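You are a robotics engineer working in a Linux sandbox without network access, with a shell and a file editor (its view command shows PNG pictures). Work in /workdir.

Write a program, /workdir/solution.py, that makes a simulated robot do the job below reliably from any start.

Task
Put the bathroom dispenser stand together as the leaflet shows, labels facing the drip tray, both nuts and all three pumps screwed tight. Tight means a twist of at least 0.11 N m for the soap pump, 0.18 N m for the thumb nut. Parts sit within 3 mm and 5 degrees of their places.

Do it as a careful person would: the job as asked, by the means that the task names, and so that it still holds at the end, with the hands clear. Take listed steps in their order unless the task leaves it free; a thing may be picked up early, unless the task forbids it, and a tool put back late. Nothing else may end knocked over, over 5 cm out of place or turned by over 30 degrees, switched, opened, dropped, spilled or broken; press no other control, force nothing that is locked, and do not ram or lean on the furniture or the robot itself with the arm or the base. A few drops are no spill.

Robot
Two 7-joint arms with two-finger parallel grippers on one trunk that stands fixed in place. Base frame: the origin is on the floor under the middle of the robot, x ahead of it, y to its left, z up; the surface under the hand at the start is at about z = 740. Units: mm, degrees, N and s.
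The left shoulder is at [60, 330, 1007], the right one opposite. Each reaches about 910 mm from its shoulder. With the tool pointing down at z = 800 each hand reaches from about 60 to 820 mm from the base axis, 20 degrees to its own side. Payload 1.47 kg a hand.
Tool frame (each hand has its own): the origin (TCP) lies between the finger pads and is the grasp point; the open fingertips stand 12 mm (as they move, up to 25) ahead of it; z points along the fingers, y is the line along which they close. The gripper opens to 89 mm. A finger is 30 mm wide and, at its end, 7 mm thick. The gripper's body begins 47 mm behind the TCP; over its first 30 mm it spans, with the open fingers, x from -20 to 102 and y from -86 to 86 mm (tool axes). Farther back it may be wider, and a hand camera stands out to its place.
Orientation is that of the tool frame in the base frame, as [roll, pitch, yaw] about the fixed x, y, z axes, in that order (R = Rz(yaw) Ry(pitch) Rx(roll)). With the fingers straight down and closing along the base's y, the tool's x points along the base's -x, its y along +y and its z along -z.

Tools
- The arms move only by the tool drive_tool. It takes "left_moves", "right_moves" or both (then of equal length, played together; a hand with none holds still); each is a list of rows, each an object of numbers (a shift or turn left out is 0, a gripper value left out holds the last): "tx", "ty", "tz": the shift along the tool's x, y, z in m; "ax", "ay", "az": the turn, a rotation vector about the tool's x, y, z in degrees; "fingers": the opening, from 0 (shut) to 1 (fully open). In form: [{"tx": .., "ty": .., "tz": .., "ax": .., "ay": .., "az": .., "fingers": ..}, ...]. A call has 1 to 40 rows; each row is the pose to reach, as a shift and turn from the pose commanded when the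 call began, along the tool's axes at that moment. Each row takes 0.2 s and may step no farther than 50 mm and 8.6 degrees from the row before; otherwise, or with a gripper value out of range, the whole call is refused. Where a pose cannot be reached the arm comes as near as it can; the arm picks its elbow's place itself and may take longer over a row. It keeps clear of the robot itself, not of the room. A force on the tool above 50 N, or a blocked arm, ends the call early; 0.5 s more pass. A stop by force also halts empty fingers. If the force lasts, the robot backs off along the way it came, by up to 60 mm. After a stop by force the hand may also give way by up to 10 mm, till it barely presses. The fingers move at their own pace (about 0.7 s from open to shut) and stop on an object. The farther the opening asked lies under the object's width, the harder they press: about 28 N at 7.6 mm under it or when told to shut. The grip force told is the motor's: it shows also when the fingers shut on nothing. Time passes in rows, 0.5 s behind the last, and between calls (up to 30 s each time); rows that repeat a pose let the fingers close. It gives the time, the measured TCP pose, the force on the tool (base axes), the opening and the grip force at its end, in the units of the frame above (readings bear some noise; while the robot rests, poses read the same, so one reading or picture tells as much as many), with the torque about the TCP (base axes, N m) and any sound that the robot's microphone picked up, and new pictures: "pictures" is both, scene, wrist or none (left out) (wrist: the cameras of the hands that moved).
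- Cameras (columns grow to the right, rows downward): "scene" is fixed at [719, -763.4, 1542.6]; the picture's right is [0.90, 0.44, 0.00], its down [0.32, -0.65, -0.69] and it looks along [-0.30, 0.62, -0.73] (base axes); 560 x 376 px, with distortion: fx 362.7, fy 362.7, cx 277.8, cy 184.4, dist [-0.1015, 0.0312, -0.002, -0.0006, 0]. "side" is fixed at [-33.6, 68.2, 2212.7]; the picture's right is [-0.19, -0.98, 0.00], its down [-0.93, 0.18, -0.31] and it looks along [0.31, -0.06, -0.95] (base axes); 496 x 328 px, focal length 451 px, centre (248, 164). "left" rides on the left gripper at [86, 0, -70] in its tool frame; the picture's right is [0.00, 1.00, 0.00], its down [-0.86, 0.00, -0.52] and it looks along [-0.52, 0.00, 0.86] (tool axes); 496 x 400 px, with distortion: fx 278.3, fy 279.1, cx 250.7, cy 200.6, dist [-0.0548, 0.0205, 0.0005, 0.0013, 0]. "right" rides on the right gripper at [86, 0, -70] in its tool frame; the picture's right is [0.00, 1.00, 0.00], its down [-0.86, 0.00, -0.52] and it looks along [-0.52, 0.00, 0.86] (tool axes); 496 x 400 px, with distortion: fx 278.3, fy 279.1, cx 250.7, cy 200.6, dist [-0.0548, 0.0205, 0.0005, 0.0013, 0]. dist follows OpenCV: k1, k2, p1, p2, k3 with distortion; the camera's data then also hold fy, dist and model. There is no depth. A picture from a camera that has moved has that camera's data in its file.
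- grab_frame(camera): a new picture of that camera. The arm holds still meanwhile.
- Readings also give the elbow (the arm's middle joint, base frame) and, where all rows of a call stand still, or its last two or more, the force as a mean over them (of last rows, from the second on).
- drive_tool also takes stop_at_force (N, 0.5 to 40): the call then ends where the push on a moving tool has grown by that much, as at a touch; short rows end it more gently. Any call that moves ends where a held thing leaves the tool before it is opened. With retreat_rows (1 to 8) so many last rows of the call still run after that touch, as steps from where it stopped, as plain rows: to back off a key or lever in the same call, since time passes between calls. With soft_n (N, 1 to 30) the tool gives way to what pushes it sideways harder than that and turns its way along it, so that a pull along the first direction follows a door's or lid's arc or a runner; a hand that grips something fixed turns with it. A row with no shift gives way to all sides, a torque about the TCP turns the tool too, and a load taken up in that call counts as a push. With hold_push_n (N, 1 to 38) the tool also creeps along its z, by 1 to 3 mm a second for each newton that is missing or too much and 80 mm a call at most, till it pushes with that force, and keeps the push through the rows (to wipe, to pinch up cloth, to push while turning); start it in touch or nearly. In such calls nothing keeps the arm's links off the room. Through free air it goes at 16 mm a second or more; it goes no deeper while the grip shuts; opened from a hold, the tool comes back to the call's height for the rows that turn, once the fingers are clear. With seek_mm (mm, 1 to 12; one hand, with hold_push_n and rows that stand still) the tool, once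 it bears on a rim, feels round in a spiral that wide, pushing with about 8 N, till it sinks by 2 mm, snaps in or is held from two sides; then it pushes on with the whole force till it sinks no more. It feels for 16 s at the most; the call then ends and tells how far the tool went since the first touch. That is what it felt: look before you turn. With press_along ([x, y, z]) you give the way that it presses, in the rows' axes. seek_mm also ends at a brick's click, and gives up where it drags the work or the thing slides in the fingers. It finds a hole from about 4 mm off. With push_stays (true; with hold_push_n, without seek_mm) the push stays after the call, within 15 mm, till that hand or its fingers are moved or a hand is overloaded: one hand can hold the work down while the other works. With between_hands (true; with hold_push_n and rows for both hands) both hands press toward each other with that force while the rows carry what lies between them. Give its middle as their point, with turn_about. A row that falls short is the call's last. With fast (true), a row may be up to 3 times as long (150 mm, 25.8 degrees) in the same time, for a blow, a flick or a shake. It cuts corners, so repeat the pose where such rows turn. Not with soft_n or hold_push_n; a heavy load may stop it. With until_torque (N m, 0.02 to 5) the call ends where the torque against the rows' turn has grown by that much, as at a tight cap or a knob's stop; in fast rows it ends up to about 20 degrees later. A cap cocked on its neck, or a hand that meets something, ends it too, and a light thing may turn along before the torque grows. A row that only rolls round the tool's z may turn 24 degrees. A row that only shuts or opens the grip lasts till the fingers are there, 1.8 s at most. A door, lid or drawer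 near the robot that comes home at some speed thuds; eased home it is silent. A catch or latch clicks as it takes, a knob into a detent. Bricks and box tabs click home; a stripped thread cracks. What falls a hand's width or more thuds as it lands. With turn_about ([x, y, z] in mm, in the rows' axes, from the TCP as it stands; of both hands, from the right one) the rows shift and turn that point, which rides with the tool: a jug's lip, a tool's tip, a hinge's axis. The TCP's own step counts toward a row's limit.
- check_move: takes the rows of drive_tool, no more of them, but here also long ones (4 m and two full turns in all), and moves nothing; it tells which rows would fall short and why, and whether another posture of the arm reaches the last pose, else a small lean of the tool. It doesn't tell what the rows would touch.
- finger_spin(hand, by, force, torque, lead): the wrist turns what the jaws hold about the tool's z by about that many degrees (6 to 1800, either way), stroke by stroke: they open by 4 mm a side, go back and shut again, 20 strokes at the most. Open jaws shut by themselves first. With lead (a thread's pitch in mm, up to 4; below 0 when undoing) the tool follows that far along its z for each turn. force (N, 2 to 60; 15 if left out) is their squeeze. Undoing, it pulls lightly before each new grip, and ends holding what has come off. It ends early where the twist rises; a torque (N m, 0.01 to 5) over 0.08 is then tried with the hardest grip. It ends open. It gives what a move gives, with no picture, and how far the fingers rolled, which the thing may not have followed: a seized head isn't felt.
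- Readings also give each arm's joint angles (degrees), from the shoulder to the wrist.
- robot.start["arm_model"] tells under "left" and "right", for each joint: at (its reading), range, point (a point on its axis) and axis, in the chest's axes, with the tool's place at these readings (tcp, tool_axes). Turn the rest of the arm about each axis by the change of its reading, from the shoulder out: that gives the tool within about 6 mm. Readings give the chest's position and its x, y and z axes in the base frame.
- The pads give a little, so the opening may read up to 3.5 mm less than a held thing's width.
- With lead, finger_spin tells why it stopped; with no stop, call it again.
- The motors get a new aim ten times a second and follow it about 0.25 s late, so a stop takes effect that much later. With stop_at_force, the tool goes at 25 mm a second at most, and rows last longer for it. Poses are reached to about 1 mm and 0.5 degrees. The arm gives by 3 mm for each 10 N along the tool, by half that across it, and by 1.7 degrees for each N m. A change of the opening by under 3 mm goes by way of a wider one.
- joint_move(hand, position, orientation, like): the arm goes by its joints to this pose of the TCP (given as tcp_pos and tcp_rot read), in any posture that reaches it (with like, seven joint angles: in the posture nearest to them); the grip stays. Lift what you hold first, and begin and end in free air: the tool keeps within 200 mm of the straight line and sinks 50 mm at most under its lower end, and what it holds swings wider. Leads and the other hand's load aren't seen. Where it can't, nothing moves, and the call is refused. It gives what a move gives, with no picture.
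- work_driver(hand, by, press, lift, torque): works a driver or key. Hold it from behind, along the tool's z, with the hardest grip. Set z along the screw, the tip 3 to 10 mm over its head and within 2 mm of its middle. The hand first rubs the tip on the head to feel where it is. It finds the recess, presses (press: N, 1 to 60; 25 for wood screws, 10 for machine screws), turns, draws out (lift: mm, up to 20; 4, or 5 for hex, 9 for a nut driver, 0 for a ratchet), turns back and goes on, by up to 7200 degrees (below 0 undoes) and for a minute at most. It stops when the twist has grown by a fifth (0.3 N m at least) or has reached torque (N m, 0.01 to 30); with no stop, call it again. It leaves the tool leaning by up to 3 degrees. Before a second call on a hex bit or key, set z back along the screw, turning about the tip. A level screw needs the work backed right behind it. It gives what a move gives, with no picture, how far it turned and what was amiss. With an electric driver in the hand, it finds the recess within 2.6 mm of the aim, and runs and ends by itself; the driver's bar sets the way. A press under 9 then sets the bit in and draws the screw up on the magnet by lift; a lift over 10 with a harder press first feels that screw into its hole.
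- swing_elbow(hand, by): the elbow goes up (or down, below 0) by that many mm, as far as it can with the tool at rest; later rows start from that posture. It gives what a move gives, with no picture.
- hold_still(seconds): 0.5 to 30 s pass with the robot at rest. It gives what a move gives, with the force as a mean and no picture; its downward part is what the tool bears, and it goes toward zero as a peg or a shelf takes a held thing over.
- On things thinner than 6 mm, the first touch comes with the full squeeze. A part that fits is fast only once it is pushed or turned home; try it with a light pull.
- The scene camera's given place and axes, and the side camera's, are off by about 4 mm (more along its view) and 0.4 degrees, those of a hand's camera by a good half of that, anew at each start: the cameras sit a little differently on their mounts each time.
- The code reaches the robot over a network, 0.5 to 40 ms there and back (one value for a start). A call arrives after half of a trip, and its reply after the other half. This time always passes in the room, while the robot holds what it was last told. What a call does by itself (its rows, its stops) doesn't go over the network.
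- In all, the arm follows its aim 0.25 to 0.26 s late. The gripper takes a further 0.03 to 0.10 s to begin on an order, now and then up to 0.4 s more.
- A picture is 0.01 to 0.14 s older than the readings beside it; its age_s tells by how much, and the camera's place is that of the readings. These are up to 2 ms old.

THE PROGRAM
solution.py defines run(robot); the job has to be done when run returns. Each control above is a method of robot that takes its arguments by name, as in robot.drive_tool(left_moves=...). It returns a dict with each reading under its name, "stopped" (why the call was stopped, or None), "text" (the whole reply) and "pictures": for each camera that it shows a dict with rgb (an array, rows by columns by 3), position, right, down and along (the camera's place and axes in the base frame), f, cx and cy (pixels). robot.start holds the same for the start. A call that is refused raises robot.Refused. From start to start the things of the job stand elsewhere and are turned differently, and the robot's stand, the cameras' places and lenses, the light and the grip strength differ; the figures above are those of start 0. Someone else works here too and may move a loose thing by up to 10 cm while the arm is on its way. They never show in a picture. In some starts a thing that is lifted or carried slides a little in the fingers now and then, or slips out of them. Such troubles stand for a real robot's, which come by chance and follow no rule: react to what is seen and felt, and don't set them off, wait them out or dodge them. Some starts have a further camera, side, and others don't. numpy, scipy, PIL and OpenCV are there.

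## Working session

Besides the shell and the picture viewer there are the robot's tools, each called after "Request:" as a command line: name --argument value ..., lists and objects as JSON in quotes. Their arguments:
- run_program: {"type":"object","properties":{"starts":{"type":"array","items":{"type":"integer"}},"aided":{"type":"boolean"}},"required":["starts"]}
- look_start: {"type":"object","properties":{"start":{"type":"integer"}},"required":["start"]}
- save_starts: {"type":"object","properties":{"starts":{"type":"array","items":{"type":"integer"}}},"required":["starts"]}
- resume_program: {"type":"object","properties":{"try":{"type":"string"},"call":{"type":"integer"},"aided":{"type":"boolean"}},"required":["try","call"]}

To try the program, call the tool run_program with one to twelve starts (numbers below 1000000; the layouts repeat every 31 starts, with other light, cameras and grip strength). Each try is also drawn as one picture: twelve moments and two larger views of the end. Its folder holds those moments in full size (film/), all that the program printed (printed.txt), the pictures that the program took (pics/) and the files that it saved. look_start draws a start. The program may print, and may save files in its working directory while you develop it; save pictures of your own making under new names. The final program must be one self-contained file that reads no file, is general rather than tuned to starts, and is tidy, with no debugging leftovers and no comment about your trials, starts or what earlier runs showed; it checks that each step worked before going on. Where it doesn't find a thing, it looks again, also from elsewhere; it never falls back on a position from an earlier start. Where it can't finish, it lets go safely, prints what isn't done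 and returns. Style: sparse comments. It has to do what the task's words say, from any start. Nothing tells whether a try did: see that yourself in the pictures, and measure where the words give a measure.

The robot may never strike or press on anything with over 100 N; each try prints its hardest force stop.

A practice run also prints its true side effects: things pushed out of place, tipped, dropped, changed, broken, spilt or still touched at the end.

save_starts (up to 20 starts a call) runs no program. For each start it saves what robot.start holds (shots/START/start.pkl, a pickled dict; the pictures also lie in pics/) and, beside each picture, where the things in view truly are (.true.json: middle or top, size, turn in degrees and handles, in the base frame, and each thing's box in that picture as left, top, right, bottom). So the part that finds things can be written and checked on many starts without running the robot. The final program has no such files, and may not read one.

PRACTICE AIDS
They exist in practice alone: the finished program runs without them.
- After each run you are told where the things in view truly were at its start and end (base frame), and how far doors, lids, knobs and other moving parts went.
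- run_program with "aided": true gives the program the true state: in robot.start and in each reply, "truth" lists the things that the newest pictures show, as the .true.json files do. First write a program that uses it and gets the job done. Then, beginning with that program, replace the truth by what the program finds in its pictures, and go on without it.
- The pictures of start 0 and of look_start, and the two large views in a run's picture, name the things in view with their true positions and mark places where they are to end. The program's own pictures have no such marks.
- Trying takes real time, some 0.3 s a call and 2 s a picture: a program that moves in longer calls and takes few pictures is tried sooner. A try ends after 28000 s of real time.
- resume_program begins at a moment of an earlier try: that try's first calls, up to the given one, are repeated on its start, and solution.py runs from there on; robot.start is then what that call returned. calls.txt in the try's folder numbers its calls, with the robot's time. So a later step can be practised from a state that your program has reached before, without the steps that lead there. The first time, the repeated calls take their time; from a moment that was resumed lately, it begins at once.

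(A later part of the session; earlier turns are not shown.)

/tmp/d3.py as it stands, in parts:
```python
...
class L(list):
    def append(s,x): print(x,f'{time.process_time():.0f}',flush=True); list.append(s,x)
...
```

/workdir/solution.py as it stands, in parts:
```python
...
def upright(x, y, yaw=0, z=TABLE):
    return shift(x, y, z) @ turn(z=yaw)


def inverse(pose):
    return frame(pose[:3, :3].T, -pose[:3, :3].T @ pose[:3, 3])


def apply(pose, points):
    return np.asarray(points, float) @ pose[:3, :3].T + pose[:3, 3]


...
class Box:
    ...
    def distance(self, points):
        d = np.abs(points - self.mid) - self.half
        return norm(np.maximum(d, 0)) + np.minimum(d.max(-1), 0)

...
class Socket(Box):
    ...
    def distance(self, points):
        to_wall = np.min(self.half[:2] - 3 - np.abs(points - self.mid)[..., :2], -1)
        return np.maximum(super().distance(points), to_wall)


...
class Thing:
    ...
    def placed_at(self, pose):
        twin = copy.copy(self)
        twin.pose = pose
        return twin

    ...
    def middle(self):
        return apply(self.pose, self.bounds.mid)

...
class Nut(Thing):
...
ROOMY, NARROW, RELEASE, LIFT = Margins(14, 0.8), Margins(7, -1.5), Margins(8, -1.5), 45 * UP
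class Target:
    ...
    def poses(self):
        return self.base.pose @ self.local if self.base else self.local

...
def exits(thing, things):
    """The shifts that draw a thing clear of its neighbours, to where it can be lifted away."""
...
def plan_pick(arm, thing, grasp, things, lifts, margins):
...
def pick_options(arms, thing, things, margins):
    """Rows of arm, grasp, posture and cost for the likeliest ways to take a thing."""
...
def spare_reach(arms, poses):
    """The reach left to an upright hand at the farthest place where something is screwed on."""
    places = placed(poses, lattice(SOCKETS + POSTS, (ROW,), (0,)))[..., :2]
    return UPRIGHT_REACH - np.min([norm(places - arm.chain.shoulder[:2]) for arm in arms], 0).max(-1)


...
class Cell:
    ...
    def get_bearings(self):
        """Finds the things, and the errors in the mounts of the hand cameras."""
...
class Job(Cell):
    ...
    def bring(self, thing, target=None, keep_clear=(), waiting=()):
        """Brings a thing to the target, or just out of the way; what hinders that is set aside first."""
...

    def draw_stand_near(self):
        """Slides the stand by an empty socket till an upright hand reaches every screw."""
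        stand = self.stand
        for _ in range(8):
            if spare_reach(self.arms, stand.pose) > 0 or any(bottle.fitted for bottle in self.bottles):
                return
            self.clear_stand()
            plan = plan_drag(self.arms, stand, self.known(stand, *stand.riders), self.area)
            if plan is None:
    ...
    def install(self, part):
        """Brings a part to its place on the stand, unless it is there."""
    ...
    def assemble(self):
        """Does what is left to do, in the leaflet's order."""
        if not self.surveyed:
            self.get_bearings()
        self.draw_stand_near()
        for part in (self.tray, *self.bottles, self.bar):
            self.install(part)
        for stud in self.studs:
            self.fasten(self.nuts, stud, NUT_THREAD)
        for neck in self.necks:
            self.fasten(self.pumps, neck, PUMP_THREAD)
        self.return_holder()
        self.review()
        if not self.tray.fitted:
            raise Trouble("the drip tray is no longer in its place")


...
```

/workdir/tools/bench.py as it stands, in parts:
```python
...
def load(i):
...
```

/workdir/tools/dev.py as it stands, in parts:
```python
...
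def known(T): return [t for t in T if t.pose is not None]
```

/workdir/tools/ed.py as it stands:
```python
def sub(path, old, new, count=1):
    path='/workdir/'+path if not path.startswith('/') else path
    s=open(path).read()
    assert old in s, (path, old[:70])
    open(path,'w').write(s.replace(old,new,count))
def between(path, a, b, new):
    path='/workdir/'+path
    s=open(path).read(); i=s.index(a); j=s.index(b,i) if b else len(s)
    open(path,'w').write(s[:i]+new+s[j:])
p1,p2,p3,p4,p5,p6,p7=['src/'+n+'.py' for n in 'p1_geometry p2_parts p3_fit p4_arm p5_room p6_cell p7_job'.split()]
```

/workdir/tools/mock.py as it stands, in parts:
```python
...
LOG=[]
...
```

```bash
cd /workdir; cat src/p[0-9]*.py > solution.py; python3 -m py_compile solution.py; for d in runs/050_*; do echo $d; sed -n '/put drip tray/,$p' $d/log.txt | grep -E "make_sure|push_tray|in_seat|hunt|!!|stop_at_force" | cut -c1-200 | tail -24; done
```

```text
runs/050_start2009
  46  111.4      > r drive2 [-0.   3.5 28.   0.  -0.   0. ] {'stop_at_force': 6} @[517.4  49.1 802. ] q[ 18  38  26  96 -20  51 -53] F[-0.4  0.5 -0.6] T[0.01, -0.01, 0.0] w33.8
  47  112.1      > r drive1 [-1.   0.4  0.1  0.   0.   0. ] {'stop_at_force': 6} @[518.6  47.7 802.6] q[ 18  38  26  96 -20  51 -53] F[0.1 0.5 0.1] T[0.03, -0.01, 0.0] w33.8
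  48  112.9      > r drive1 [ 1.  -0.4  4.9  0.   0.   0. ] {'stop_at_force': 6} @[517.3  47.9 797.1] q[ 18  38  26  96 -20  50 -52] F[-0.4 -1.  -0.3] T[-0.02, 0.0, 0.01] w33.8
  49  113.6      > r drive1 [-0.2  0.6  0.2  0.   0.   0. ] {'stop_at_force': 6} @[517.8  46.9 795.7] q[ 18  38  26  96 -21  50 -53] F[-0.5 -0.9  0.7] T[0.02, 0.0, -0.02] w33.8
  50  114.3      > r drive1 [ 0.6  0.5 -0.8  0.   0.   0. ] {'stop_at_force': 6} @[518.7  48.1 796.9] q[ 18  38  26  96 -21  50 -53] F[ 0.2  0.  -1. ] T[0.01, 0.01, -0.01] w33.8
  51  115.7      > r drive7 [-0.  0. 26.  0.  0.  0.] {'stop_at_force': 6} @[518.6  48.1 790.8] q[ 18  39  26  96 -21  50 -52] F[-0.1 -0.8  1.1] T[0.0, 0.03, 0.0] w33.8 stopped in row 4 (right hand): 
  53  117.7   make_sure drip tray [527.6  -2.4 759.8] yaw105.0 tilt0.0 | true [528.0, -1.0, 809.0] -75.0 0 err[ -0.4  -1.4 -49.2] does not sit in its place
  56  120.7        in_seat False 
  56  120.7   !! make_sure the drip tray does not sit in its place
  56  120.7  !! install the drip tray does not sit in its place
  62  129.6   hunt drip tray None
  68  137.3   = hunt  drip tray [530.6  -1.5 761.5] yaw104.4 tilt0.0 | true [531.0, -1.0, 763.0] -76.0 9 err[-0.4 -0.5 -1.5]  cpu12
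  68  137.3   push_tray_in
  70  153.8    > r drive3 [ 0.  0. 65. -0.  0.  0.] {'stop_at_force': 6} @[569.4   9.1 787. ] q[ 23  40  13  91 -11  50  25] F[-1.   0.4  0.6] T[0.01, -0.01, 0.03] w0.0
  71  155.1    > r drive4 [-11.5   0.    0.    0.    0.    0. ] {'stop_at_force': 6} @[558.8   5.2 787.6] q[ 23  38  13  95 -11  48  26] F[-0.9 -0.3 -1. ] T[-0.02, 0.03, -0.01] w0.0
  73  157.0   = push_tray_in True  
  79  164.8   make_sure drip tray [527.7  -2.6 759.8] yaw105.0 tilt0.0 | true [526.0, -2.0, 760.0] -75.0 0 err[ 1.7 -0.6 -0.2] did not drop into its recess
  79  164.8        in_seat True 
  79  164.8   = make_sure  drip tray [526.4  -2.6 759.6] yaw105.1 tilt0.0 | true [526.0, -2.0, 760.0] -75.0 0 err[ 0.4 -0.6 -0.4]  
runs/050_start230
  47  112.0      > r drive2 [-5.9  0.1 28.  -0.  -0.   0. ] {'stop_at_force': 6} @[495.9  49.1 801.8] q[ 25  34  19 101 -14  48  20] F[ 0.4 -0.6 -0.4] T[0.01, 0.0, 0.0] w34.1
  48  112.7      > r drive1 [ 0.2  0.3  0.7 -0.   0.   0. ] {'stop_at_force': 6} @[495.9  48.8 800.5] q[ 25  34  19 101 -14  48  20] F[-0.1  0.2 -0.7] T[0.0, 0.02, -0.01] w34.1
  49  113.4      > r drive1 [-0.2 -0.3  4.3  0.  -0.  -0. ] {'stop_at_force': 6} @[496.6  48.2 795.9] q[ 25  34  19 101 -14  47  20] F[0.3 0.1 0.7] T[0.04, -0.01, -0.01] w34.1
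  50  114.1      > r drive1 [ 0.1 -0.5  0.1 -0.  -0.   0. ] {'stop_at_force': 6} @[496.1  49.3 796.1] q[ 25  34  19 101 -14  47  20] F[ 0.2 -0.6 -0.6] T[0.01, 0.0, -0.03] w34.1
  51  115.4      > r drive7 [ 0.1  0.  26.3 -0.  -0.   0. ] {'stop_at_force': 6} @[496.6  49.8 790.7] q[ 25  35  19 101 -15  47  20] F[-1.  -0.4  0.3] T[-0.01, -0.01, 0.01] w34.1 stopped in row 4 (rig
  53  117.5   make_sure drip tray [501.3  51.8 759.8] yaw30.9 tilt0.0 | true [500.0, 52.0, 810.0] -149.0 0 err[  1.3  -0.2 -50.2] does not sit in its place
  56  120.9        in_seat False 
  56  120.9   !! make_sure the drip tray does not sit in its place
  56  120.9  !! install the drip tray does not sit in its place
  64  133.1   hunt drip tray None
  74  147.2   = hunt  drip tray [496.1  49.5 762.2] yaw30.1 tilt1.6 | true [497.0, 49.0, 763.0] -150.0 2 err[-0.9  0.5 -0.8]  cpu13
  74  147.2   push_tray_in
  76  165.3    > r drive3 [-15.7 -15.6  61.1  -0.    0.    0. ] {'stop_at_force': 6} @[392.5  -8.6 792.3] q[ 29  14  19 135 -48  30  58] F[-0.1  0.1 -0.2] T[0.0, 0.03, -0.02] w0.0
  77  166.0    > r drive1 [ 0.6 -0.   0.9  0.   0.   0. ] {'stop_at_force': 6} @[393.3  -7.7 791.1] q[ 29  14  19 135 -48  30  58] F[ 0.8 -0.3 -0.2] T[0.06, 0.0, -0.02] w0.0
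  78  168.4    > r drive9 [23.8 -0.7  5.9  0.   0.   0. ] {'stop_at_force': 6} @[415.9   4.1 791. ] q[ 31  17  16 130 -46  31  55] F[ 0.2 -0.1  0.2] T[0.02, 0.01, 0.01] w0.0
  80  170.4   = push_tray_in True  
  88  184.6   make_sure drip tray [501.4  51.6 759.8] yaw30.8 tilt0.0 | true [503.0, 51.0, 760.0] -149.0 0 err[-1.6  0.6 -0.2] did not drop into its recess
  88  184.6        in_seat True 
  88  184.6   = make_sure  drip tray [502.1  51.6 759.4] yaw30.9 tilt0.0 | true [503.0, 51.0, 760.0] -149.0 0 err[-0.9  0.6 -0.6]  
```

```bash
cd /workdir; cat src/p[0-9]*.py | cmp - solution.py && cp solution.py old/solution_051.py; grep -nE "open\(|pickle|truth|_log" solution.py
```

```text
(no output)
```

Request:
run_program --starts '[2010,2011,2012,2013,2014]'

```text
start 2010: the program ran to its end; ended at 1034 s after 657 calls; force stops 0; side effects: none; picture: runs/051_start2010/film.png
truly, at the start (base frame, mm): dispenser stand middle [570.0, 75.0, 803.0], turned 96.0 degrees; shampoo bottle middle [453.0, 337.0, 798.0], turned -167.0 degrees; conditioner bottle middle [484.0, 269.0, 798.0], turned 170.0 degrees; body wash bottle middle [519.0, 508.0, 798.0], turned -93.0 degrees; lock bar middle [607.0, 415.0, 757.0], turned -91.0 degrees; drip tray middle [441.0, -269.0, 748.0], turned -106.0 degrees; soap pump middle [752.0, -334.0, 752.0], turned 139.0 degrees; soap pump middle [557.0, -219.0, 758.0], turned -91.0 degrees; soap pump middle [779.0, -90.0, 758.0], turned -178.0 degrees; thumb nut middle [743.0, 137.0, 749.0], turned -129.0 degrees; thumb nut middle [717.0, -91.0, 749.0], turned -172.0 degrees; pump holder middle [632.0, -210.0, 779.0], turned -90.0 degrees; bar rest middle [607.0, 415.0, 747.0], turned -91.0 degrees
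truly, at the end (base frame, mm): dispenser stand middle [570.0, 75.0, 803.0], turned 96.0 degrees; shampoo bottle middle [555.0, 4.0, 810.0], turned 95.0 degrees; conditioner bottle middle [548.0, 73.0, 810.0], turned 96.0 degrees; body wash bottle middle [542.0, 143.0, 810.0], turned 96.0 degrees; lock bar middle [549.0, 73.0, 851.0], turned -85.0 degrees; drip tray middle [600.0, 78.0, 760.0], turned -84.0 degrees; soap pump middle [552.0, 144.0, 845.0], turned 96.0 degrees; soap pump middle [565.0, 5.0, 845.0], turned 96.0 degrees; soap pump middle [558.0, 74.0, 845.0], turned 97.0 degrees; thumb nut middle [536.0, 199.0, 863.0], turned -84.0 degrees; thumb nut middle [561.0, -52.0, 863.0], turned 142.0 degrees

start 2011: the program ran to its end; ended at 1204 s after 759 calls; force stops 0; side effects: none; picture: runs/051_start2011/film.png
truly, at the start (base frame, mm): dispenser stand middle [584.0, -9.0, 803.0], turned 115.0 degrees; shampoo bottle middle [800.0, 307.0, 798.0], turned 2.0 degrees; conditioner bottle middle [565.0, 400.0, 798.0], turned 164.0 degrees; body wash bottle middle [593.0, 196.0, 798.0], turned -32.0 degrees; lock bar middle [682.0, 322.0, 757.0], turned -98.0 degrees; drip tray middle [485.0, -313.0, 748.0], turned -80.0 degrees; soap pump middle [737.0, -144.0, 758.0], turned 100.0 degrees; soap pump middle [456.0, -275.0, 754.0], turned 45.0 degrees; soap pump middle [668.0, -424.0, 752.0], turned 178.0 degrees; thumb nut middle [809.0, -214.0, 749.0], turned -79.0 degrees; thumb nut middle [502.0, -455.0, 749.0], turned 9.0 degrees; pump holder middle [732.0, -360.0, 779.0], turned -90.0 degrees
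truly, at the end (base frame, mm): dispenser stand middle [584.0, -9.0, 803.0], turned 115.0 degrees; shampoo bottle middle [594.0, -81.0, 810.0], turned 115.0 degrees; conditioner bottle middle [564.0, -17.0, 810.0], turned 118.0 degrees; body wash bottle middle [534.0, 45.0, 810.0], turned 115.0 degrees; lock bar middle [565.0, -18.0, 851.0], turned -65.0 degrees; drip tray middle [611.0, 5.0, 760.0], turned -65.0 degrees; soap pump middle [573.0, -13.0, 845.0], turned 114.0 degrees; soap pump middle [603.0, -77.0, 845.0], turned 117.0 degrees; soap pump middle [543.0, 50.0, 845.0], turned 119.0 degrees; thumb nut middle [618.0, -132.0, 863.0], turned -73.0 degrees; thumb nut middle [510.0, 96.0, 863.0], turned 11.0 degrees

start 2012: the program ran to its end; ended at 1230 s after 568 calls; force stops 0; side effects: none; picture: runs/051_start2012/film.png
truly, at the start (base frame, mm): dispenser stand middle [638.0, 4.0, 803.0], turned -89.0 degrees; shampoo bottle middle [484.0, 16.0, 798.0], turned -93.0 degrees; conditioner bottle middle [473.0, 333.0, 798.0], turned -25.0 degrees; body wash bottle middle [793.0, 97.0, 798.0], turned -65.0 degrees; lock bar middle [574.0, 323.0, 757.0], turned -104.0 degrees; drip tray middle [422.0, -298.0, 748.0], turned -90.0 degrees; soap pump middle [516.0, -145.0, 758.0], turned -170.0 degrees; soap pump middle [501.0, -254.0, 758.0], turned -46.0 degrees; soap pump middle [648.0, -213.0, 758.0], turned 58.0 degrees; thumb nut middle [746.0, 21.0, 749.0], turned -73.0 degrees; thumb nut middle [502.0, -345.0, 749.0], turned 43.0 degrees
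truly, at the end (base frame, mm): dispenser stand middle [638.0, 4.0, 803.0], turned -89.0 degrees; shampoo bottle middle [659.0, 74.0, 810.0], turned -89.0 degrees; conditioner bottle middle [660.0, 4.0, 810.0], turned -89.0 degrees; body wash bottle middle [662.0, -65.0, 810.0], turned -89.0 degrees; lock bar middle [660.0, 4.0, 851.0], turned -89.0 degrees; drip tray middle [608.0, 4.0, 760.0], turned -89.0 degrees; soap pump middle [516.0, -145.0, 758.0], turned -170.0 degrees; soap pump middle [501.0, -254.0, 758.0], turned -46.0 degrees; soap pump middle [648.0, -213.0, 758.0], turned 58.0 degrees; thumb nut middle [728.0, 16.0, 749.0], turned -74.0 degrees; thumb nut middle [658.0, 131.0, 863.0], turned 20.0 degrees
the thumb nut cannot be taken
the thumb nut cannot be taken
the thumb nut cannot be taken
the thumb nut cannot be taken
the thumb nut cannot be taken
Not in place: soap pump, soap pump, soap pump, thumb nut

start 2013: the program ran to its end; ended at 1017 s after 637 calls; force stops 0; side effects: none; picture: runs/051_start2013/film.png
truly, at the start (base frame, mm): dispenser stand middle [479.0, -104.0, 803.0], turned -85.0 degrees; shampoo bottle middle [395.0, 117.0, 798.0], turned -71.0 degrees; conditioner bottle middle [476.0, 238.0, 798.0], turned -136.0 degrees; body wash bottle middle [369.0, -167.0, 798.0], turned -7.0 degrees; lock bar middle [595.0, 262.0, 757.0], turned -86.0 degrees; drip tray middle [404.0, -509.0, 748.0], turned -75.0 degrees; soap pump middle [621.0, -19.0, 752.0], turned -8.0 degrees; soap pump middle [385.0, -297.0, 758.0], turned 133.0 degrees; soap pump middle [785.0, -349.0, 758.0], turned -75.0 degrees; thumb nut middle [590.0, -85.0, 749.0], turned 93.0 degrees; thumb nut middle [309.0, -340.0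, 749.0], turned 140.0 degrees; bar rest middle [595.0, 262.0, 747.0], turned -86.0 degrees
truly, at the end (base frame, mm): dispenser stand middle [479.0, -104.0, 803.0], turned -85.0 degrees; shampoo bottle middle [495.0, -32.0, 810.0], turned -85.0 degrees; conditioner bottle middle [501.0, -101.0, 810.0], turned -86.0 degrees; body wash bottle middle [507.0, -172.0, 810.0], turned -83.0 degrees; lock bar middle [501.0, -102.0, 851.0], turned -85.0 degrees; drip tray middle [449.0, -107.0, 760.0], turned -85.0 degrees; soap pump middle [485.0, -33.0, 845.0], turned -84.0 degrees; soap pump middle [490.0, -102.0, 845.0], turned -84.0 degrees; soap pump middle [497.0, -173.0, 845.0], turned -87.0 degrees; thumb nut middle [490.0, 24.0, 863.0], turned 74.0 degrees; thumb nut middle [513.0, -227.0, 863.0], turned 151.0 degrees

start 2014: the program ran to its end; ended at 1159 s after 722 calls; force stops 1, the hardest at 50 N; side effects: none; picture: runs/051_start2014/film.png
truly, at the start (base frame, mm): dispenser stand middle [774.0, 69.0, 803.0], turned -8.0 degrees; shampoo bottle middle [524.0, 164.0, 798.0], turned -168.0 degrees; conditioner bottle middle [736.0, 193.0, 798.0], turned 141.0 degrees; body wash bottle middle [504.0, 279.0, 798.0], turned 33.0 degrees; lock bar middle [685.0, 409.0, 757.0], turned -112.0 degrees; drip tray middle [527.0, 15.0, 748.0], turned -44.0 degrees; soap pump middle [531.0, -330.0, 758.0], turned -133.0 degrees; soap pump middle [658.0, -234.0, 752.0], turned -118.0 degrees; soap pump middle [487.0, -209.0, 758.0], turned -100.0 degrees; thumb nut middle [590.0, -294.0, 749.0], turned 140.0 degrees; thumb nut middle [668.0, -380.0, 749.0], turned 151.0 degrees
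truly, at the end (base frame, mm): dispenser stand middle [560.0, 56.0, 803.0], turned 5.0 degrees; shampoo bottle middle [488.0, 73.0, 810.0], turned 4.0 degrees; conditioner bottle middle [558.0, 78.0, 810.0], turned 5.0 degrees; body wash bottle middle [627.0, 84.0, 810.0], turned 4.0 degrees; lock bar middle [557.0, 78.0, 851.0], turned -176.0 degrees; drip tray middle [562.0, 26.0, 760.0], turned 5.0 degrees; soap pump middle [628.0, 74.0, 845.0], turned 5.0 degrees; soap pump middle [559.0, 68.0, 845.0], turned 5.0 degrees; soap pump middle [489.0, 63.0, 845.0], turned 5.0 degrees; thumb nut middle [432.0, 68.0, 863.0], turned -179.0 degrees; thumb nut middle [683.0, 88.0, 863.0], turned 127.0 degrees
the fingers missed the thumb nut
```

```bash
cd /workdir; export OMP_NUM_THREADS=1 OPENBLAS_NUM_THREADS=1; cp -r src old/src_051; cat > /tmp/t2.py <<'EOF'
exec(open('/workdir/solution.py').read())
import pickle, json, glob, time, sys
np.set_printoptions(suppress=True, precision=0)
class R: pass
def nopt(j,p,things,m):
    lifts=exits(p,things); o=pick_options(j.arms,p,things,m) if lifts else []
    return len(o), sum(bool(plan_pick(a,p,g,things,lifts,m)) for a,g,*_ in o[:6])
for n in map(int,sys.argv[1:]):
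    r=R(); r.start=pickle.load(open(f'/workdir/shots/{n}/start.pkl','rb'))
    j=Job(r)
    T={(t['name'],tuple(t['centre'])):t for f in glob.glob(f'/workdir/shots/{n}/pics/*.true.json') for t in json.load(open(f))['things']}.values()
    s=[t for t in T if 'stand' in t['name']][0]
    j.stand.pose=upright(*s['centre'][:2],s['yaw'],740)
    drag=spare_reach(j.arms,j.stand.pose)<=0
    built=[b.placed_at(b.target.poses[0]) for b in j.bottles+[j.bar]]
    for t in T:
        if 'nut' in t['name'] or 'soap' in t['name']:
            p=Nut(upright(*t['centre'][:2],0,740)); loc=apply(inverse(j.stand.pose),p.middle)
            if j.stand.distance(p.middle[None])[0]<110:
                print(n,'drag' if drag else '',t['name'],t['centre'],loc,nopt(j,p,[j.stand],ROOMY),nopt(j,p,[j.stand]+built,ROOMY),nopt(j,p,[j.stand]+built,NARROW),flush=True)
EOF
(timeout 50 python3 /tmp/t2.py 28 $(seq 0 14) > /tmp/a.txt 2>&1 & timeout 50 python3 /tmp/t2.py $(seq 15 27) 29 30 > /tmp/b.txt 2>&1; wait); cat /tmp/a.txt /tmp/b.txt; for s in 28 59 90 121 152 183 214; do ls -d runs/*_start$s 2>/dev/null; done
```

```text
28  soap pump [516.0, -145.0, 758.0] [ 147. -125.    9.] (556, 6) (537, 6) (670, 6)
28  soap pump [648.0, -213.0, 758.0] [217.   6.   9.] (261, 6) (232, 6) (293, 6)
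28  thumb nut [746.0, 21.0, 749.0] [-15. 108.   9.] (132, 6) (0, 0) (0, 0)
0  soap pump [386.0, -110.0, 758.0] [175. -57.   9.] (514, 6) (438, 6) (555, 6)
1 drag soap pump [653.0, -71.0, 758.0] [ 35. 121.   9.] (440, 6) (300, 6) (369, 6)
2  soap pump [595.0, -267.0, 759.0] [221.  -2.   9.] (295, 6) (268, 6) (332, 6)
2  thumb nut [736.0, -118.0, 749.0] [ 65. 131.   9.] (195, 6) (117, 6) (145, 6)
3  soap pump [714.0, -19.0, 758.0] [82. 96.  9.] (106, 6) (4, 0) (9, 0)
3  thumb nut [498.0, -24.0, 749.0] [  76. -120.    9.] (605, 6) (571, 6) (704, 6)
4 drag soap pump [693.0, 46.0, 766.0] [ 26. -63.   9.] (7, 6) (7, 6) (26, 6)
4 drag thumb nut [717.0, -2.0, 749.0] [  54. -110.    9.] (204, 6) (182, 6) (247, 6)
6  soap pump [667.0, -32.0, 758.0] [  79. -103.    9.] (399, 6) (326, 6) (383, 6)
6  thumb nut [705.0, 54.0, 749.0] [ 169. -132.    9.] (284, 6) (279, 6) (347, 6)
6  thumb nut [668.0, -173.0, 749.0] [ -61. -119.    9.] (307, 6) (280, 6) (343, 6)
7 drag thumb nut [441.0, -36.0, 749.0] [-190.   13.    9.] (310, 6) (217, 6) (331, 6)
8 drag thumb nut [623.0, 165.0, 749.0] [ 149. -133.    9.] (379, 6) (376, 6) (459, 6)
9 drag soap pump [462.0, -137.0, 758.0] [199.  20.   9.] (357, 6) (282, 6) (414, 6)
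9 drag thumb nut [415.0, -143.0, 749.0] [246.  29.   9.] (578, 6) (534, 6) (644, 6)
10 drag thumb nut [451.0, -179.0, 749.0] [207. 115.   9.] (547, 6) (515, 6) (618, 6)
11  soap pump [621.0, -54.0, 763.0] [98. 62.  9.] (0, 0) (0, 0) (3, 2)
11  soap pump [402.0, -57.0, 755.0] [  90. -157.    9.] (622, 6) (614, 6) (756, 6)
11  thumb nut [705.0, 66.0, 749.0] [-17. 152.   9.] (261, 6) (203, 6) (245, 6)
12 drag thumb nut [463.0, 55.0, 749.0] [-176. -149.    9.] (621, 6) (620, 6) (765, 6)
12 drag thumb nut [653.0, -69.0, 749.0] [  50. -158.    9.] (464, 6) (463, 6) (554, 6)
13  thumb nut [415.0, -166.0, 749.0] [187. 111.   9.] (521, 6) (487, 6) (570, 6)
14  soap pump [552.0, -211.0, 758.0] [248. -31.   9.] (404, 6) (381, 6) (501, 6)
15  soap pump [374.0, 3.0, 758.0] [  90. -156.    9.] (607, 6) (597, 6) (724, 6)
15  soap pump [367.0, -36.0, 770.0] [ 129. -163.    9.] (607, 6) (603, 6) (736, 6)
15  thumb nut [639.0, 73.0, 749.0] [ 15. 107.   9.] (438, 6) (112, 6) (166, 6)
15  thumb nut [656.0, -75.0, 749.0] [163. 127.   9.] (332, 6) (299, 6) (352, 6)
16  soap pump [548.0, -319.0, 758.0] [216. -38.   9.] (297, 6) (275, 6) (347, 6)
16  thumb nut [409.0, -149.0, 749.0] [  26. -149.    9.] (594, 6) (584, 6) (704, 6)
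16  thumb nut [711.0, -218.0, 749.0] [141. 139.   9.] (227, 6) (203, 6) (238, 6)
17  soap pump [324.0, -129.0, 759.0] [154. -16.   9.] (30, 5) (28, 1) (54, 0)
18 drag thumb nut [499.0, -71.0, 749.0] [  80. -159.    9.] (606, 6) (603, 6) (740, 6)
20  thumb nut [432.0, -275.0, 749.0] [161. 128.   9.] (439, 6) (388, 6) (469, 6)
21 drag soap pump [641.0, -132.0, 758.0] [  65. -120.    9.] (374, 6) (344, 6) (427, 6)
22 drag thumb nut [567.0, -285.0, 749.0] [-142. -100.    9.] (317, 6) (287, 6) (368, 6)
23  soap pump [707.0, -93.0, 758.0] [-172.  122.    9.] (234, 6) (199, 6) (251, 6)
23  soap pump [601.0, -102.0, 752.0] [-66. 122.   9.] (451, 6) (315, 6) (380, 6)
23  thumb nut [671.0, -91.0, 749.0] [-136.  117.    9.] (282, 6) (207, 6) (270, 6)
24  soap pump [760.0, -65.0, 752.0] [-105. -163.    9.] (120, 6) (116, 6) (171, 6)
24  soap pump [588.0, -118.0, 758.0] [-243.  -48.    9.] (509, 6) (492, 6) (606, 6)
24  thumb nut [537.0, -78.0, 749.0] [-237.   16.    9.] (546, 6) (506, 6) (610, 6)
25  thumb nut [487.0, -258.0, 749.0] [-237.   75.    9.] (379, 6) (360, 6) (448, 6)
26  thumb nut [717.0, -91.0, 749.0] [-180. -129.    9.] (248, 6) (244, 6) (305, 6)
27  soap pump [737.0, -144.0, 758.0] [-187.  -82.    9.] (195, 6) (176, 6) (215, 6)
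29  soap pump [621.0, -19.0, 752.0] [-72. 148.   9.] (496, 6) (423, 6) (488, 6)
29  soap pump [385.0, -297.0, 758.0] [ 184. -111.    9.] (471, 6) (469, 6) (556, 6)
29  thumb nut [590.0, -85.0, 749.0] [ -9. 111.   9.] (499, 6) (169, 6) (260, 6)
runs/028_start121
runs/037_start214
```

View /workdir/runs/051_start2012/film.png

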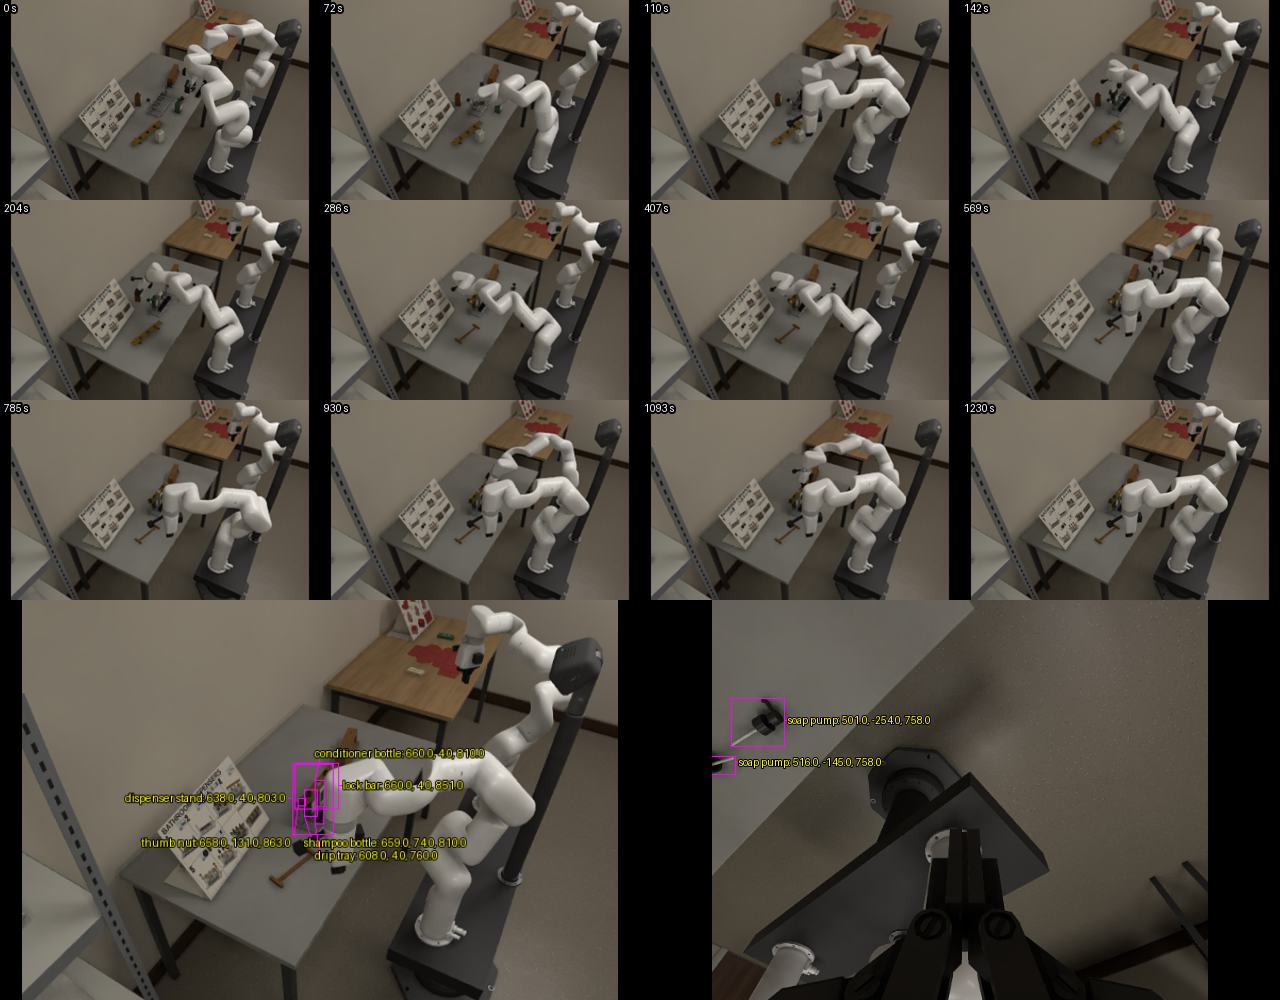

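```bash
cd /workdir; export OMP_NUM_THREADS=1 OPENBLAS_NUM_THREADS=1; python3 - <<'EOF'
import sys; sys.path.insert(0,'tools')
from ed import *
sub(p7, '''    def draw_stand_near(self):''', '''    def fetch_from_behind(self):
        """Sets aside the small parts that the bottles and the bar would shut off from the hands."""
        def ways(part, things):
            return len(pick_options(self.arms, part, things, ROOMY))

        fixed = [thing for thing in self.known() if thing.fitted or not thing.loose]
        coming = [part.placed_at(part.target.poses[0]) for part in (*self.bottles, self.bar) if not part.fitted]
        for part in self.nuts + self.pumps if coming else ():
            near = part.pose is not None and not part.hard_to_take and self.stand.distance(part.corners).min() < 150
            if near and ways(part, fixed + coming) < min(25, ways(part, fixed) / 3):
                self.bring(part, None, coming)

    def draw_stand_near(self):''')
sub(p7, '''            self.install(part)
''', '''            self.fetch_from_behind()
            self.install(part)
''')
EOF
cat src/p[0-9]*.py > solution.py; awk 'length>125' solution.py; head -12 tools/dev.py | cut -c1-200; sed -n '60,200p' tools/mock.py | cut -c1-220; (V=1 timeout 70 python3 -u tools/mock.py 28 > /tmp/a.txt 2>&1 & V=1 timeout 70 python3 -u tools/mock.py 3 > /tmp/b.txt 2>&1; wait); cut -c1-400 /tmp/a.txt | head -40; cut -c1-400 /tmp/b.txt | head -40
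```

```text
import sys; sys.path.append("/workdir/tools")
import sys,os,glob,pickle,json,time
import numpy as np, cv2
_src=''.join(open(f).read() for f in sorted(glob.glob('/workdir/src/p[0-9]*.py')))
open('/tmp/_lib.py','w').write(_src)
exec(compile(_src,'/tmp/_lib.py','exec'))
def snapf(d,i): return pickle.load(open(glob.glob(f'{d}/snap_{i:03d}_*.pkl')[0],'rb'))+(glob.glob(f'{d}/snap_{i:03d}_*.pkl')[0].split('_')[-1][:-4],)
def toolpose(L,h): return frame(Rotation.from_euler('xyz',L[h+'_tcp_rot'],degrees=True).as_matrix(),L[h+'_tcp_pos'])
def loadviews(d,idx,mounts=None):
    mounts=mounts if mounts is not None else {}
    out=[]
    for i in idx:
def lose(t,where=None):
    if t.pose is not None: t.truth=t.pose if where is None else shift(*(where-t.middle))@t.pose
    _lose(t,where)
Thing.lose=lose
def wrap(cls,name,before):
    f=getattr(cls,name)
    def g(self,*a,**k): before(self,*a); return f(self,*a,**k)
    setattr(cls,name,g)
LOG=[]
def on_take(j,t,p): R.width=p.grasp.width; LOG.append(f"{t.name.split()[-1][:4]}:{p.arm.side[0]}{angle_between(-(t.pose@p.grasp.pose)[:3,2],UP):.0f}"+('' if p.grasp.cost<2.5 else f'w{p.grasp.width:.0f}')+('' if p.lift[2]
def on_put(j,t,g,p): LOG[-1]+=('' if p.target.base else '*')+(f">{angle_between(-(p.target.poses[p.index]@g.pose)[:3,2],UP):.0f}" if isinstance(t,Pump) else '')
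def on_screw(j,p,th): R.width=th.width; R.turned=0; R.need=715 if th.lift else 2300
wrap(Job,'aim_spout',lambda j,p: setattr(R,'width',31.6)); wrap(Job,'nudge',lambda j,t: LOG.append('nudge:'+t.name.split()[-1])); wrap(Job,'take',on_take); wrap(Job,'turn_loose',lambda j,p,a: setattr(R,'width',31.6)); wr
def setup(job,n,rng):
    T=layout(n); by=lambda nm:[t for t in T if t['name'].startswith(nm)]
    for t in job.things: t.truth=None
    for t,nm in [(job.stand,'dispenser'),(job.tray,'drip'),(job.bar,'lock'),(job.holder,'pump holder')]+[(b,b.name) for b in job.bottles]:
        if by(nm): t.truth=tpose(by(nm)[0])
    for b in job.bottles:
        if b.truth is None: b.truth=upright(560,330,10)
    for t,u in zip(job.nuts,by('thumb')): t.truth=tpose(u)
    u=by('leaflet'); job.leaflet.truth=(upright(*u[0]['centre'][:2],u[0]['yaw']) if u else upright(max(t['centre'][0] for t in T if t['centre'][1]>50)+210,300,-90))@shift(y=-94)@Leaflet.rests[0]
    done=[]
    for t in job.things:
        if t.truth is not None: c=copy.copy(t); c.pose=t.truth; done.append(c)
    for t,u in zip(job.pumps,by('soap')):
        c=[]
        for yaw in rng.permutation(36)*10:
            for roll in (78,-78):
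                P=turn(z=yaw)@turn(x=u['tilt'])@turn(z=roll); P[:3,3]=u['centre']-P[:3,:3]@t.bounds.mid
                g=gaps(apply(P,t.skin(5)),0,done,table=0).min(); c.append((min(g,0)-(0 if u['centre'][2]<761 or g<3 else 1),P))
        t.truth=max(c,key=lambda x:x[0])[1]; c=copy.copy(t); c.pose=t.truth; done.append(c)
    if n==12:
        P=np.array([[0.332,-0.928,0.167,856.075],[-0.14,-0.224,-0.964,-162.712],[0.933,0.297,-0.205,771.671]]); max(job.pumps,key=lambda p:p.truth[0,3]).truth=frame(aimed(P[:3,2],P[:3,0]),P[:3,3])
_init=Job.__init__
for n in map(int,sys.argv[1:]):
    R=Robot(); LOG.clear(); J=[]
    def init(self,r): _init(self,r); setup(self,n%31,np.random.default_rng(n)); J.append(self)
    Job.__init__=init; t0=time.time()
    _pd=globals().get('_pd') or plan_drag
    def plan_drag(*a):
        p=_pd(*a); LOG.append('drag?' if p is None else f"drag{p[2][:2].astype(int).tolist()}{len(p[4])}{p[0].side[0]}{angle_between(-p[1][:3,2],UP):.0f}x{(inverse(p[3][0])@p[1])[0,3]:.0f}".replace(' ','')); return p
    try: run(R)
    except Exception: traceback.print_exc(limit=-3)
    print(n,f'cpu{time.time()-t0:.0f} t{R.t:.0f} c{R.calls} p{R.pics}',' '.join(LOG),flush=True)
28 cpu27 t896 c430 p78 nut:l15* tray:r0 sham:l0 cond:l0 wash:l30 bar:l0 nut:l0 nut:r0 pump:r17>90 pump:l29>90 pump:r42>60
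3 cpu26 t927 c448 p80 pump:r18w4*>18 tray:r0 sham:l0 cond:l0 wash:l0 bar:l0 nut:l0 nut:r15* nut:r0 pump:l27>75 pump:l27>75 pump:r30>60
```

```bash
cd /workdir; export OMP_NUM_THREADS=1 OPENBLAS_NUM_THREADS=1; python3 - <<'EOF'
s=open('tools/mock.py').read()
s=s.replace("_init=Job.__init__\n","""_init=Job.__init__
def _asm(j):
    j.get_bearings(); j.draw_stand_near(); LOG.append('|'); t=time.time(); j.fetch_from_behind(); LOG.append(f'{time.time()-t:.1f}s')
Job.assemble=_asm; Job.finish=lambda j:None
""",1)
open('/tmp/mock2.py','w').write(s)
EOF
(timeout 95 python3 -u /tmp/mock2.py $(seq 0 2 30) > /tmp/a.txt 2>&1 & timeout 95 python3 -u /tmp/mock2.py $(seq 1 2 29) > /tmp/b.txt 2>&1; wait); cat /tmp/a.txt /tmp/b.txt | cut -c1-160 | sort -n; cat src/p[0-9]*.py | cmp - solution.py && cp solution.py old/solution_052.py
```

```text
0 cpu4 t59 c16 p14 | 2.6s
Not in place: lock bar, drip tray, shampoo, conditioner, body wash, soap pump, soap pump, soap pump, thumb nut, thumb nut
Not in place: lock bar, drip tray, shampoo, conditioner, body wash, soap pump, soap pump, soap pump, thumb nut, thumb nut
Not in place: lock bar, drip tray, shampoo, conditioner, body wash, soap pump, soap pump, soap pump, thumb nut, thumb nut
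Not in place: lock bar, drip tray, shampoo, conditioner, body wash, soap pump, soap pump, soap pump, thumb nut, thumb nut
Not in place: lock bar, drip tray, shampoo, conditioner, body wash, soap pump, soap pump, soap pump, thumb nut, thumb nut
Not in place: lock bar, drip tray, shampoo, conditioner, body wash, soap pump, soap pump, soap pump, thumb nut, thumb nut
Not in place: lock bar, drip tray, shampoo, conditioner, body wash, soap pump, soap pump, soap pump, thumb nut, thumb nut
Not in place: lock bar, drip tray, shampoo, conditioner, body wash, soap pump, soap pump, soap pump, thumb nut, thumb nut
Not in place: lock bar, drip tray, shampoo, conditioner, body wash, soap pump, soap pump, soap pump, thumb nut, thumb nut
Not in place: lock bar, drip tray, shampoo, conditioner, body wash, soap pump, soap pump, soap pump, thumb nut, thumb nut
Not in place: lock bar, drip tray, shampoo, conditioner, body wash, soap pump, soap pump, soap pump, thumb nut, thumb nut
Not in place: lock bar, drip tray, shampoo, conditioner, body wash, soap pump, soap pump, soap pump, thumb nut, thumb nut
Not in place: lock bar, drip tray, shampoo, conditioner, body wash, soap pump, soap pump, soap pump, thumb nut, thumb nut
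Not in place: lock bar, drip tray, shampoo, conditioner, body wash, soap pump, soap pump, soap pump, thumb nut, thumb nut
Not in place: lock bar, drip tray, shampoo, conditioner, body wash, soap pump, soap pump, soap pump, thumb nut, thumb nut
Not in place: lock bar, drip tray, shampoo, conditioner, body wash, soap pump, soap pump, soap pump, thumb nut, thumb nut
Not in place: lock bar, drip tray, shampoo, conditioner, body wash, soap pump, soap pump, soap pump, thumb nut, thumb nut
Not in place: lock bar, drip tray, shampoo, conditioner, body wash, soap pump, soap pump, soap pump, thumb nut, thumb nut
Not in place: lock bar, drip tray, shampoo, conditioner, body wash, soap pump, soap pump, soap pump, thumb nut, thumb nut
Not in place: lock bar, drip tray, shampoo, conditioner, body wash, soap pump, soap pump, soap pump, thumb nut, thumb nut
Not in place: lock bar, drip tray, shampoo, conditioner, body wash, soap pump, soap pump, soap pump, thumb nut, thumb nut
Not in place: lock bar, drip tray, shampoo, conditioner, body wash, soap pump, soap pump, soap pump, thumb nut, thumb nut
Not in place: lock bar, drip tray, shampoo, conditioner, body wash, soap pump, soap pump, soap pump, thumb nut, thumb nut
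Not in place: lock bar, drip tray, shampoo, conditioner, body wash, soap pump, soap pump, soap pump, thumb nut, thumb nut
Not in place: lock bar, drip tray, shampoo, conditioner, body wash, soap pump, soap pump, soap pump, thumb nut, thumb nut
Not in place: lock bar, drip tray, shampoo, conditioner, body wash, soap pump, soap pump, soap pump, thumb nut, thumb nut
Not in place: lock bar, drip tray, shampoo, conditioner, body wash, soap pump, soap pump, soap pump, thumb nut, thumb nut
Not in place: lock bar, drip tray, shampoo, conditioner, body wash, soap pump, soap pump, soap pump, thumb nut, thumb nut
Not in place: lock bar, drip tray, shampoo, conditioner, body wash, soap pump, soap pump, soap pump, thumb nut, thumb nut
Not in place: lock bar, drip tray, shampoo, conditioner, body wash, soap pump, soap pump, soap pump, thumb nut, thumb nut
Not in place: lock bar, drip tray, shampoo, conditioner, body wash, soap pump, soap pump, soap pump, thumb nut, thumb nut
1 cpu12 t117 c37 p20 drag[-140,100]0l10x3 drag[0,20]0r10x67 | 2.5s
2 cpu2 t59 c16 p14 | 0.9s
3 cpu4 t82 c25 p17 | pump:r18w4*>18 2.2s
4 cpu6 t86 c26 p17 drag[-80,60]0l10x67 | 0.7s
5 cpu6 t78 c26 p18 drag[-120,-40]0r0x0 | 0.3s
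6 cpu2 t59 c16 p14 | 0.8s
7 cpu9 t104 c35 p21 drag[-120,-20]1r10x-67 nut:r0* drag[-120,-20]0r10x-67 | 0.4s
8 cpu12 t102 c35 p20 drag[-140,20]1r10x3 sham:r0* drag[-140,20]0r10x3 | 0.5s
9 cpu9 t101 c34 p20 drag[-80,-20]1r0x0 pump:r12*>12 drag[-80,-20]0r0x0 | 0.6s
10 cpu7 t80 c25 p17 drag[-100,-40]0r0x0 | 0.4s
11 cpu3 t81 c25 p17 | pump:r27*>27 1.9s
12 cpu8 t105 c36 p21 drag[-100,80]0l10x-67 drag[-60,-140]0l10x68 | 0.6s
13 cpu1 t58 c16 p14 | 0.2s
14 cpu2 t60 c16 p14 | 0.6s
15 cpu2 t58 c16 p14 | 0.9s
16 cpu2 t59 c16 p14 | 0.7s
17 cpu2 t58 c16 p14 | 0.5s
18 cpu6 t86 c27 p18 drag[-40,0]0l0x-0 | 0.3s
19 cpu12 t131 c47 p25 drag[-100,20]1l20x66 wash:r0* drag[-100,20]0l20x66 drag[-20,60]0l10x67 | 0.3s
20 cpu2 t58 c16 p14 | 0.4s
21 cpu9 t103 c35 p21 drag[-40,-140]1r10x67 pump:r4*>4 drag[-40,-140]0r10x67 | 0.9s
22 cpu6 t80 c26 p18 drag[-120,-20]0r0x0 | 0.6s
23 cpu3 t58 c16 p14 | 1.1s
24 cpu2 t56 c15 p13 | 0.7s
25 cpu3 t58 c16 p14 | 0.8s
26 cpu2 t59 c16 p14 | 0.6s
27 cpu2 t59 c16 p14 | 0.5s
28 cpu3 t87 c26 p17 | nut:l15* 1.5s
29 cpu3 t58 c16 p14 | 0.8s
30 cpu13 t131 c45 p23 drag[-200,-20]1l20x-6 tray:l0* drag[-200,-20]0l20x-6 drag[0,20]0r10x67 | 0.0s
```

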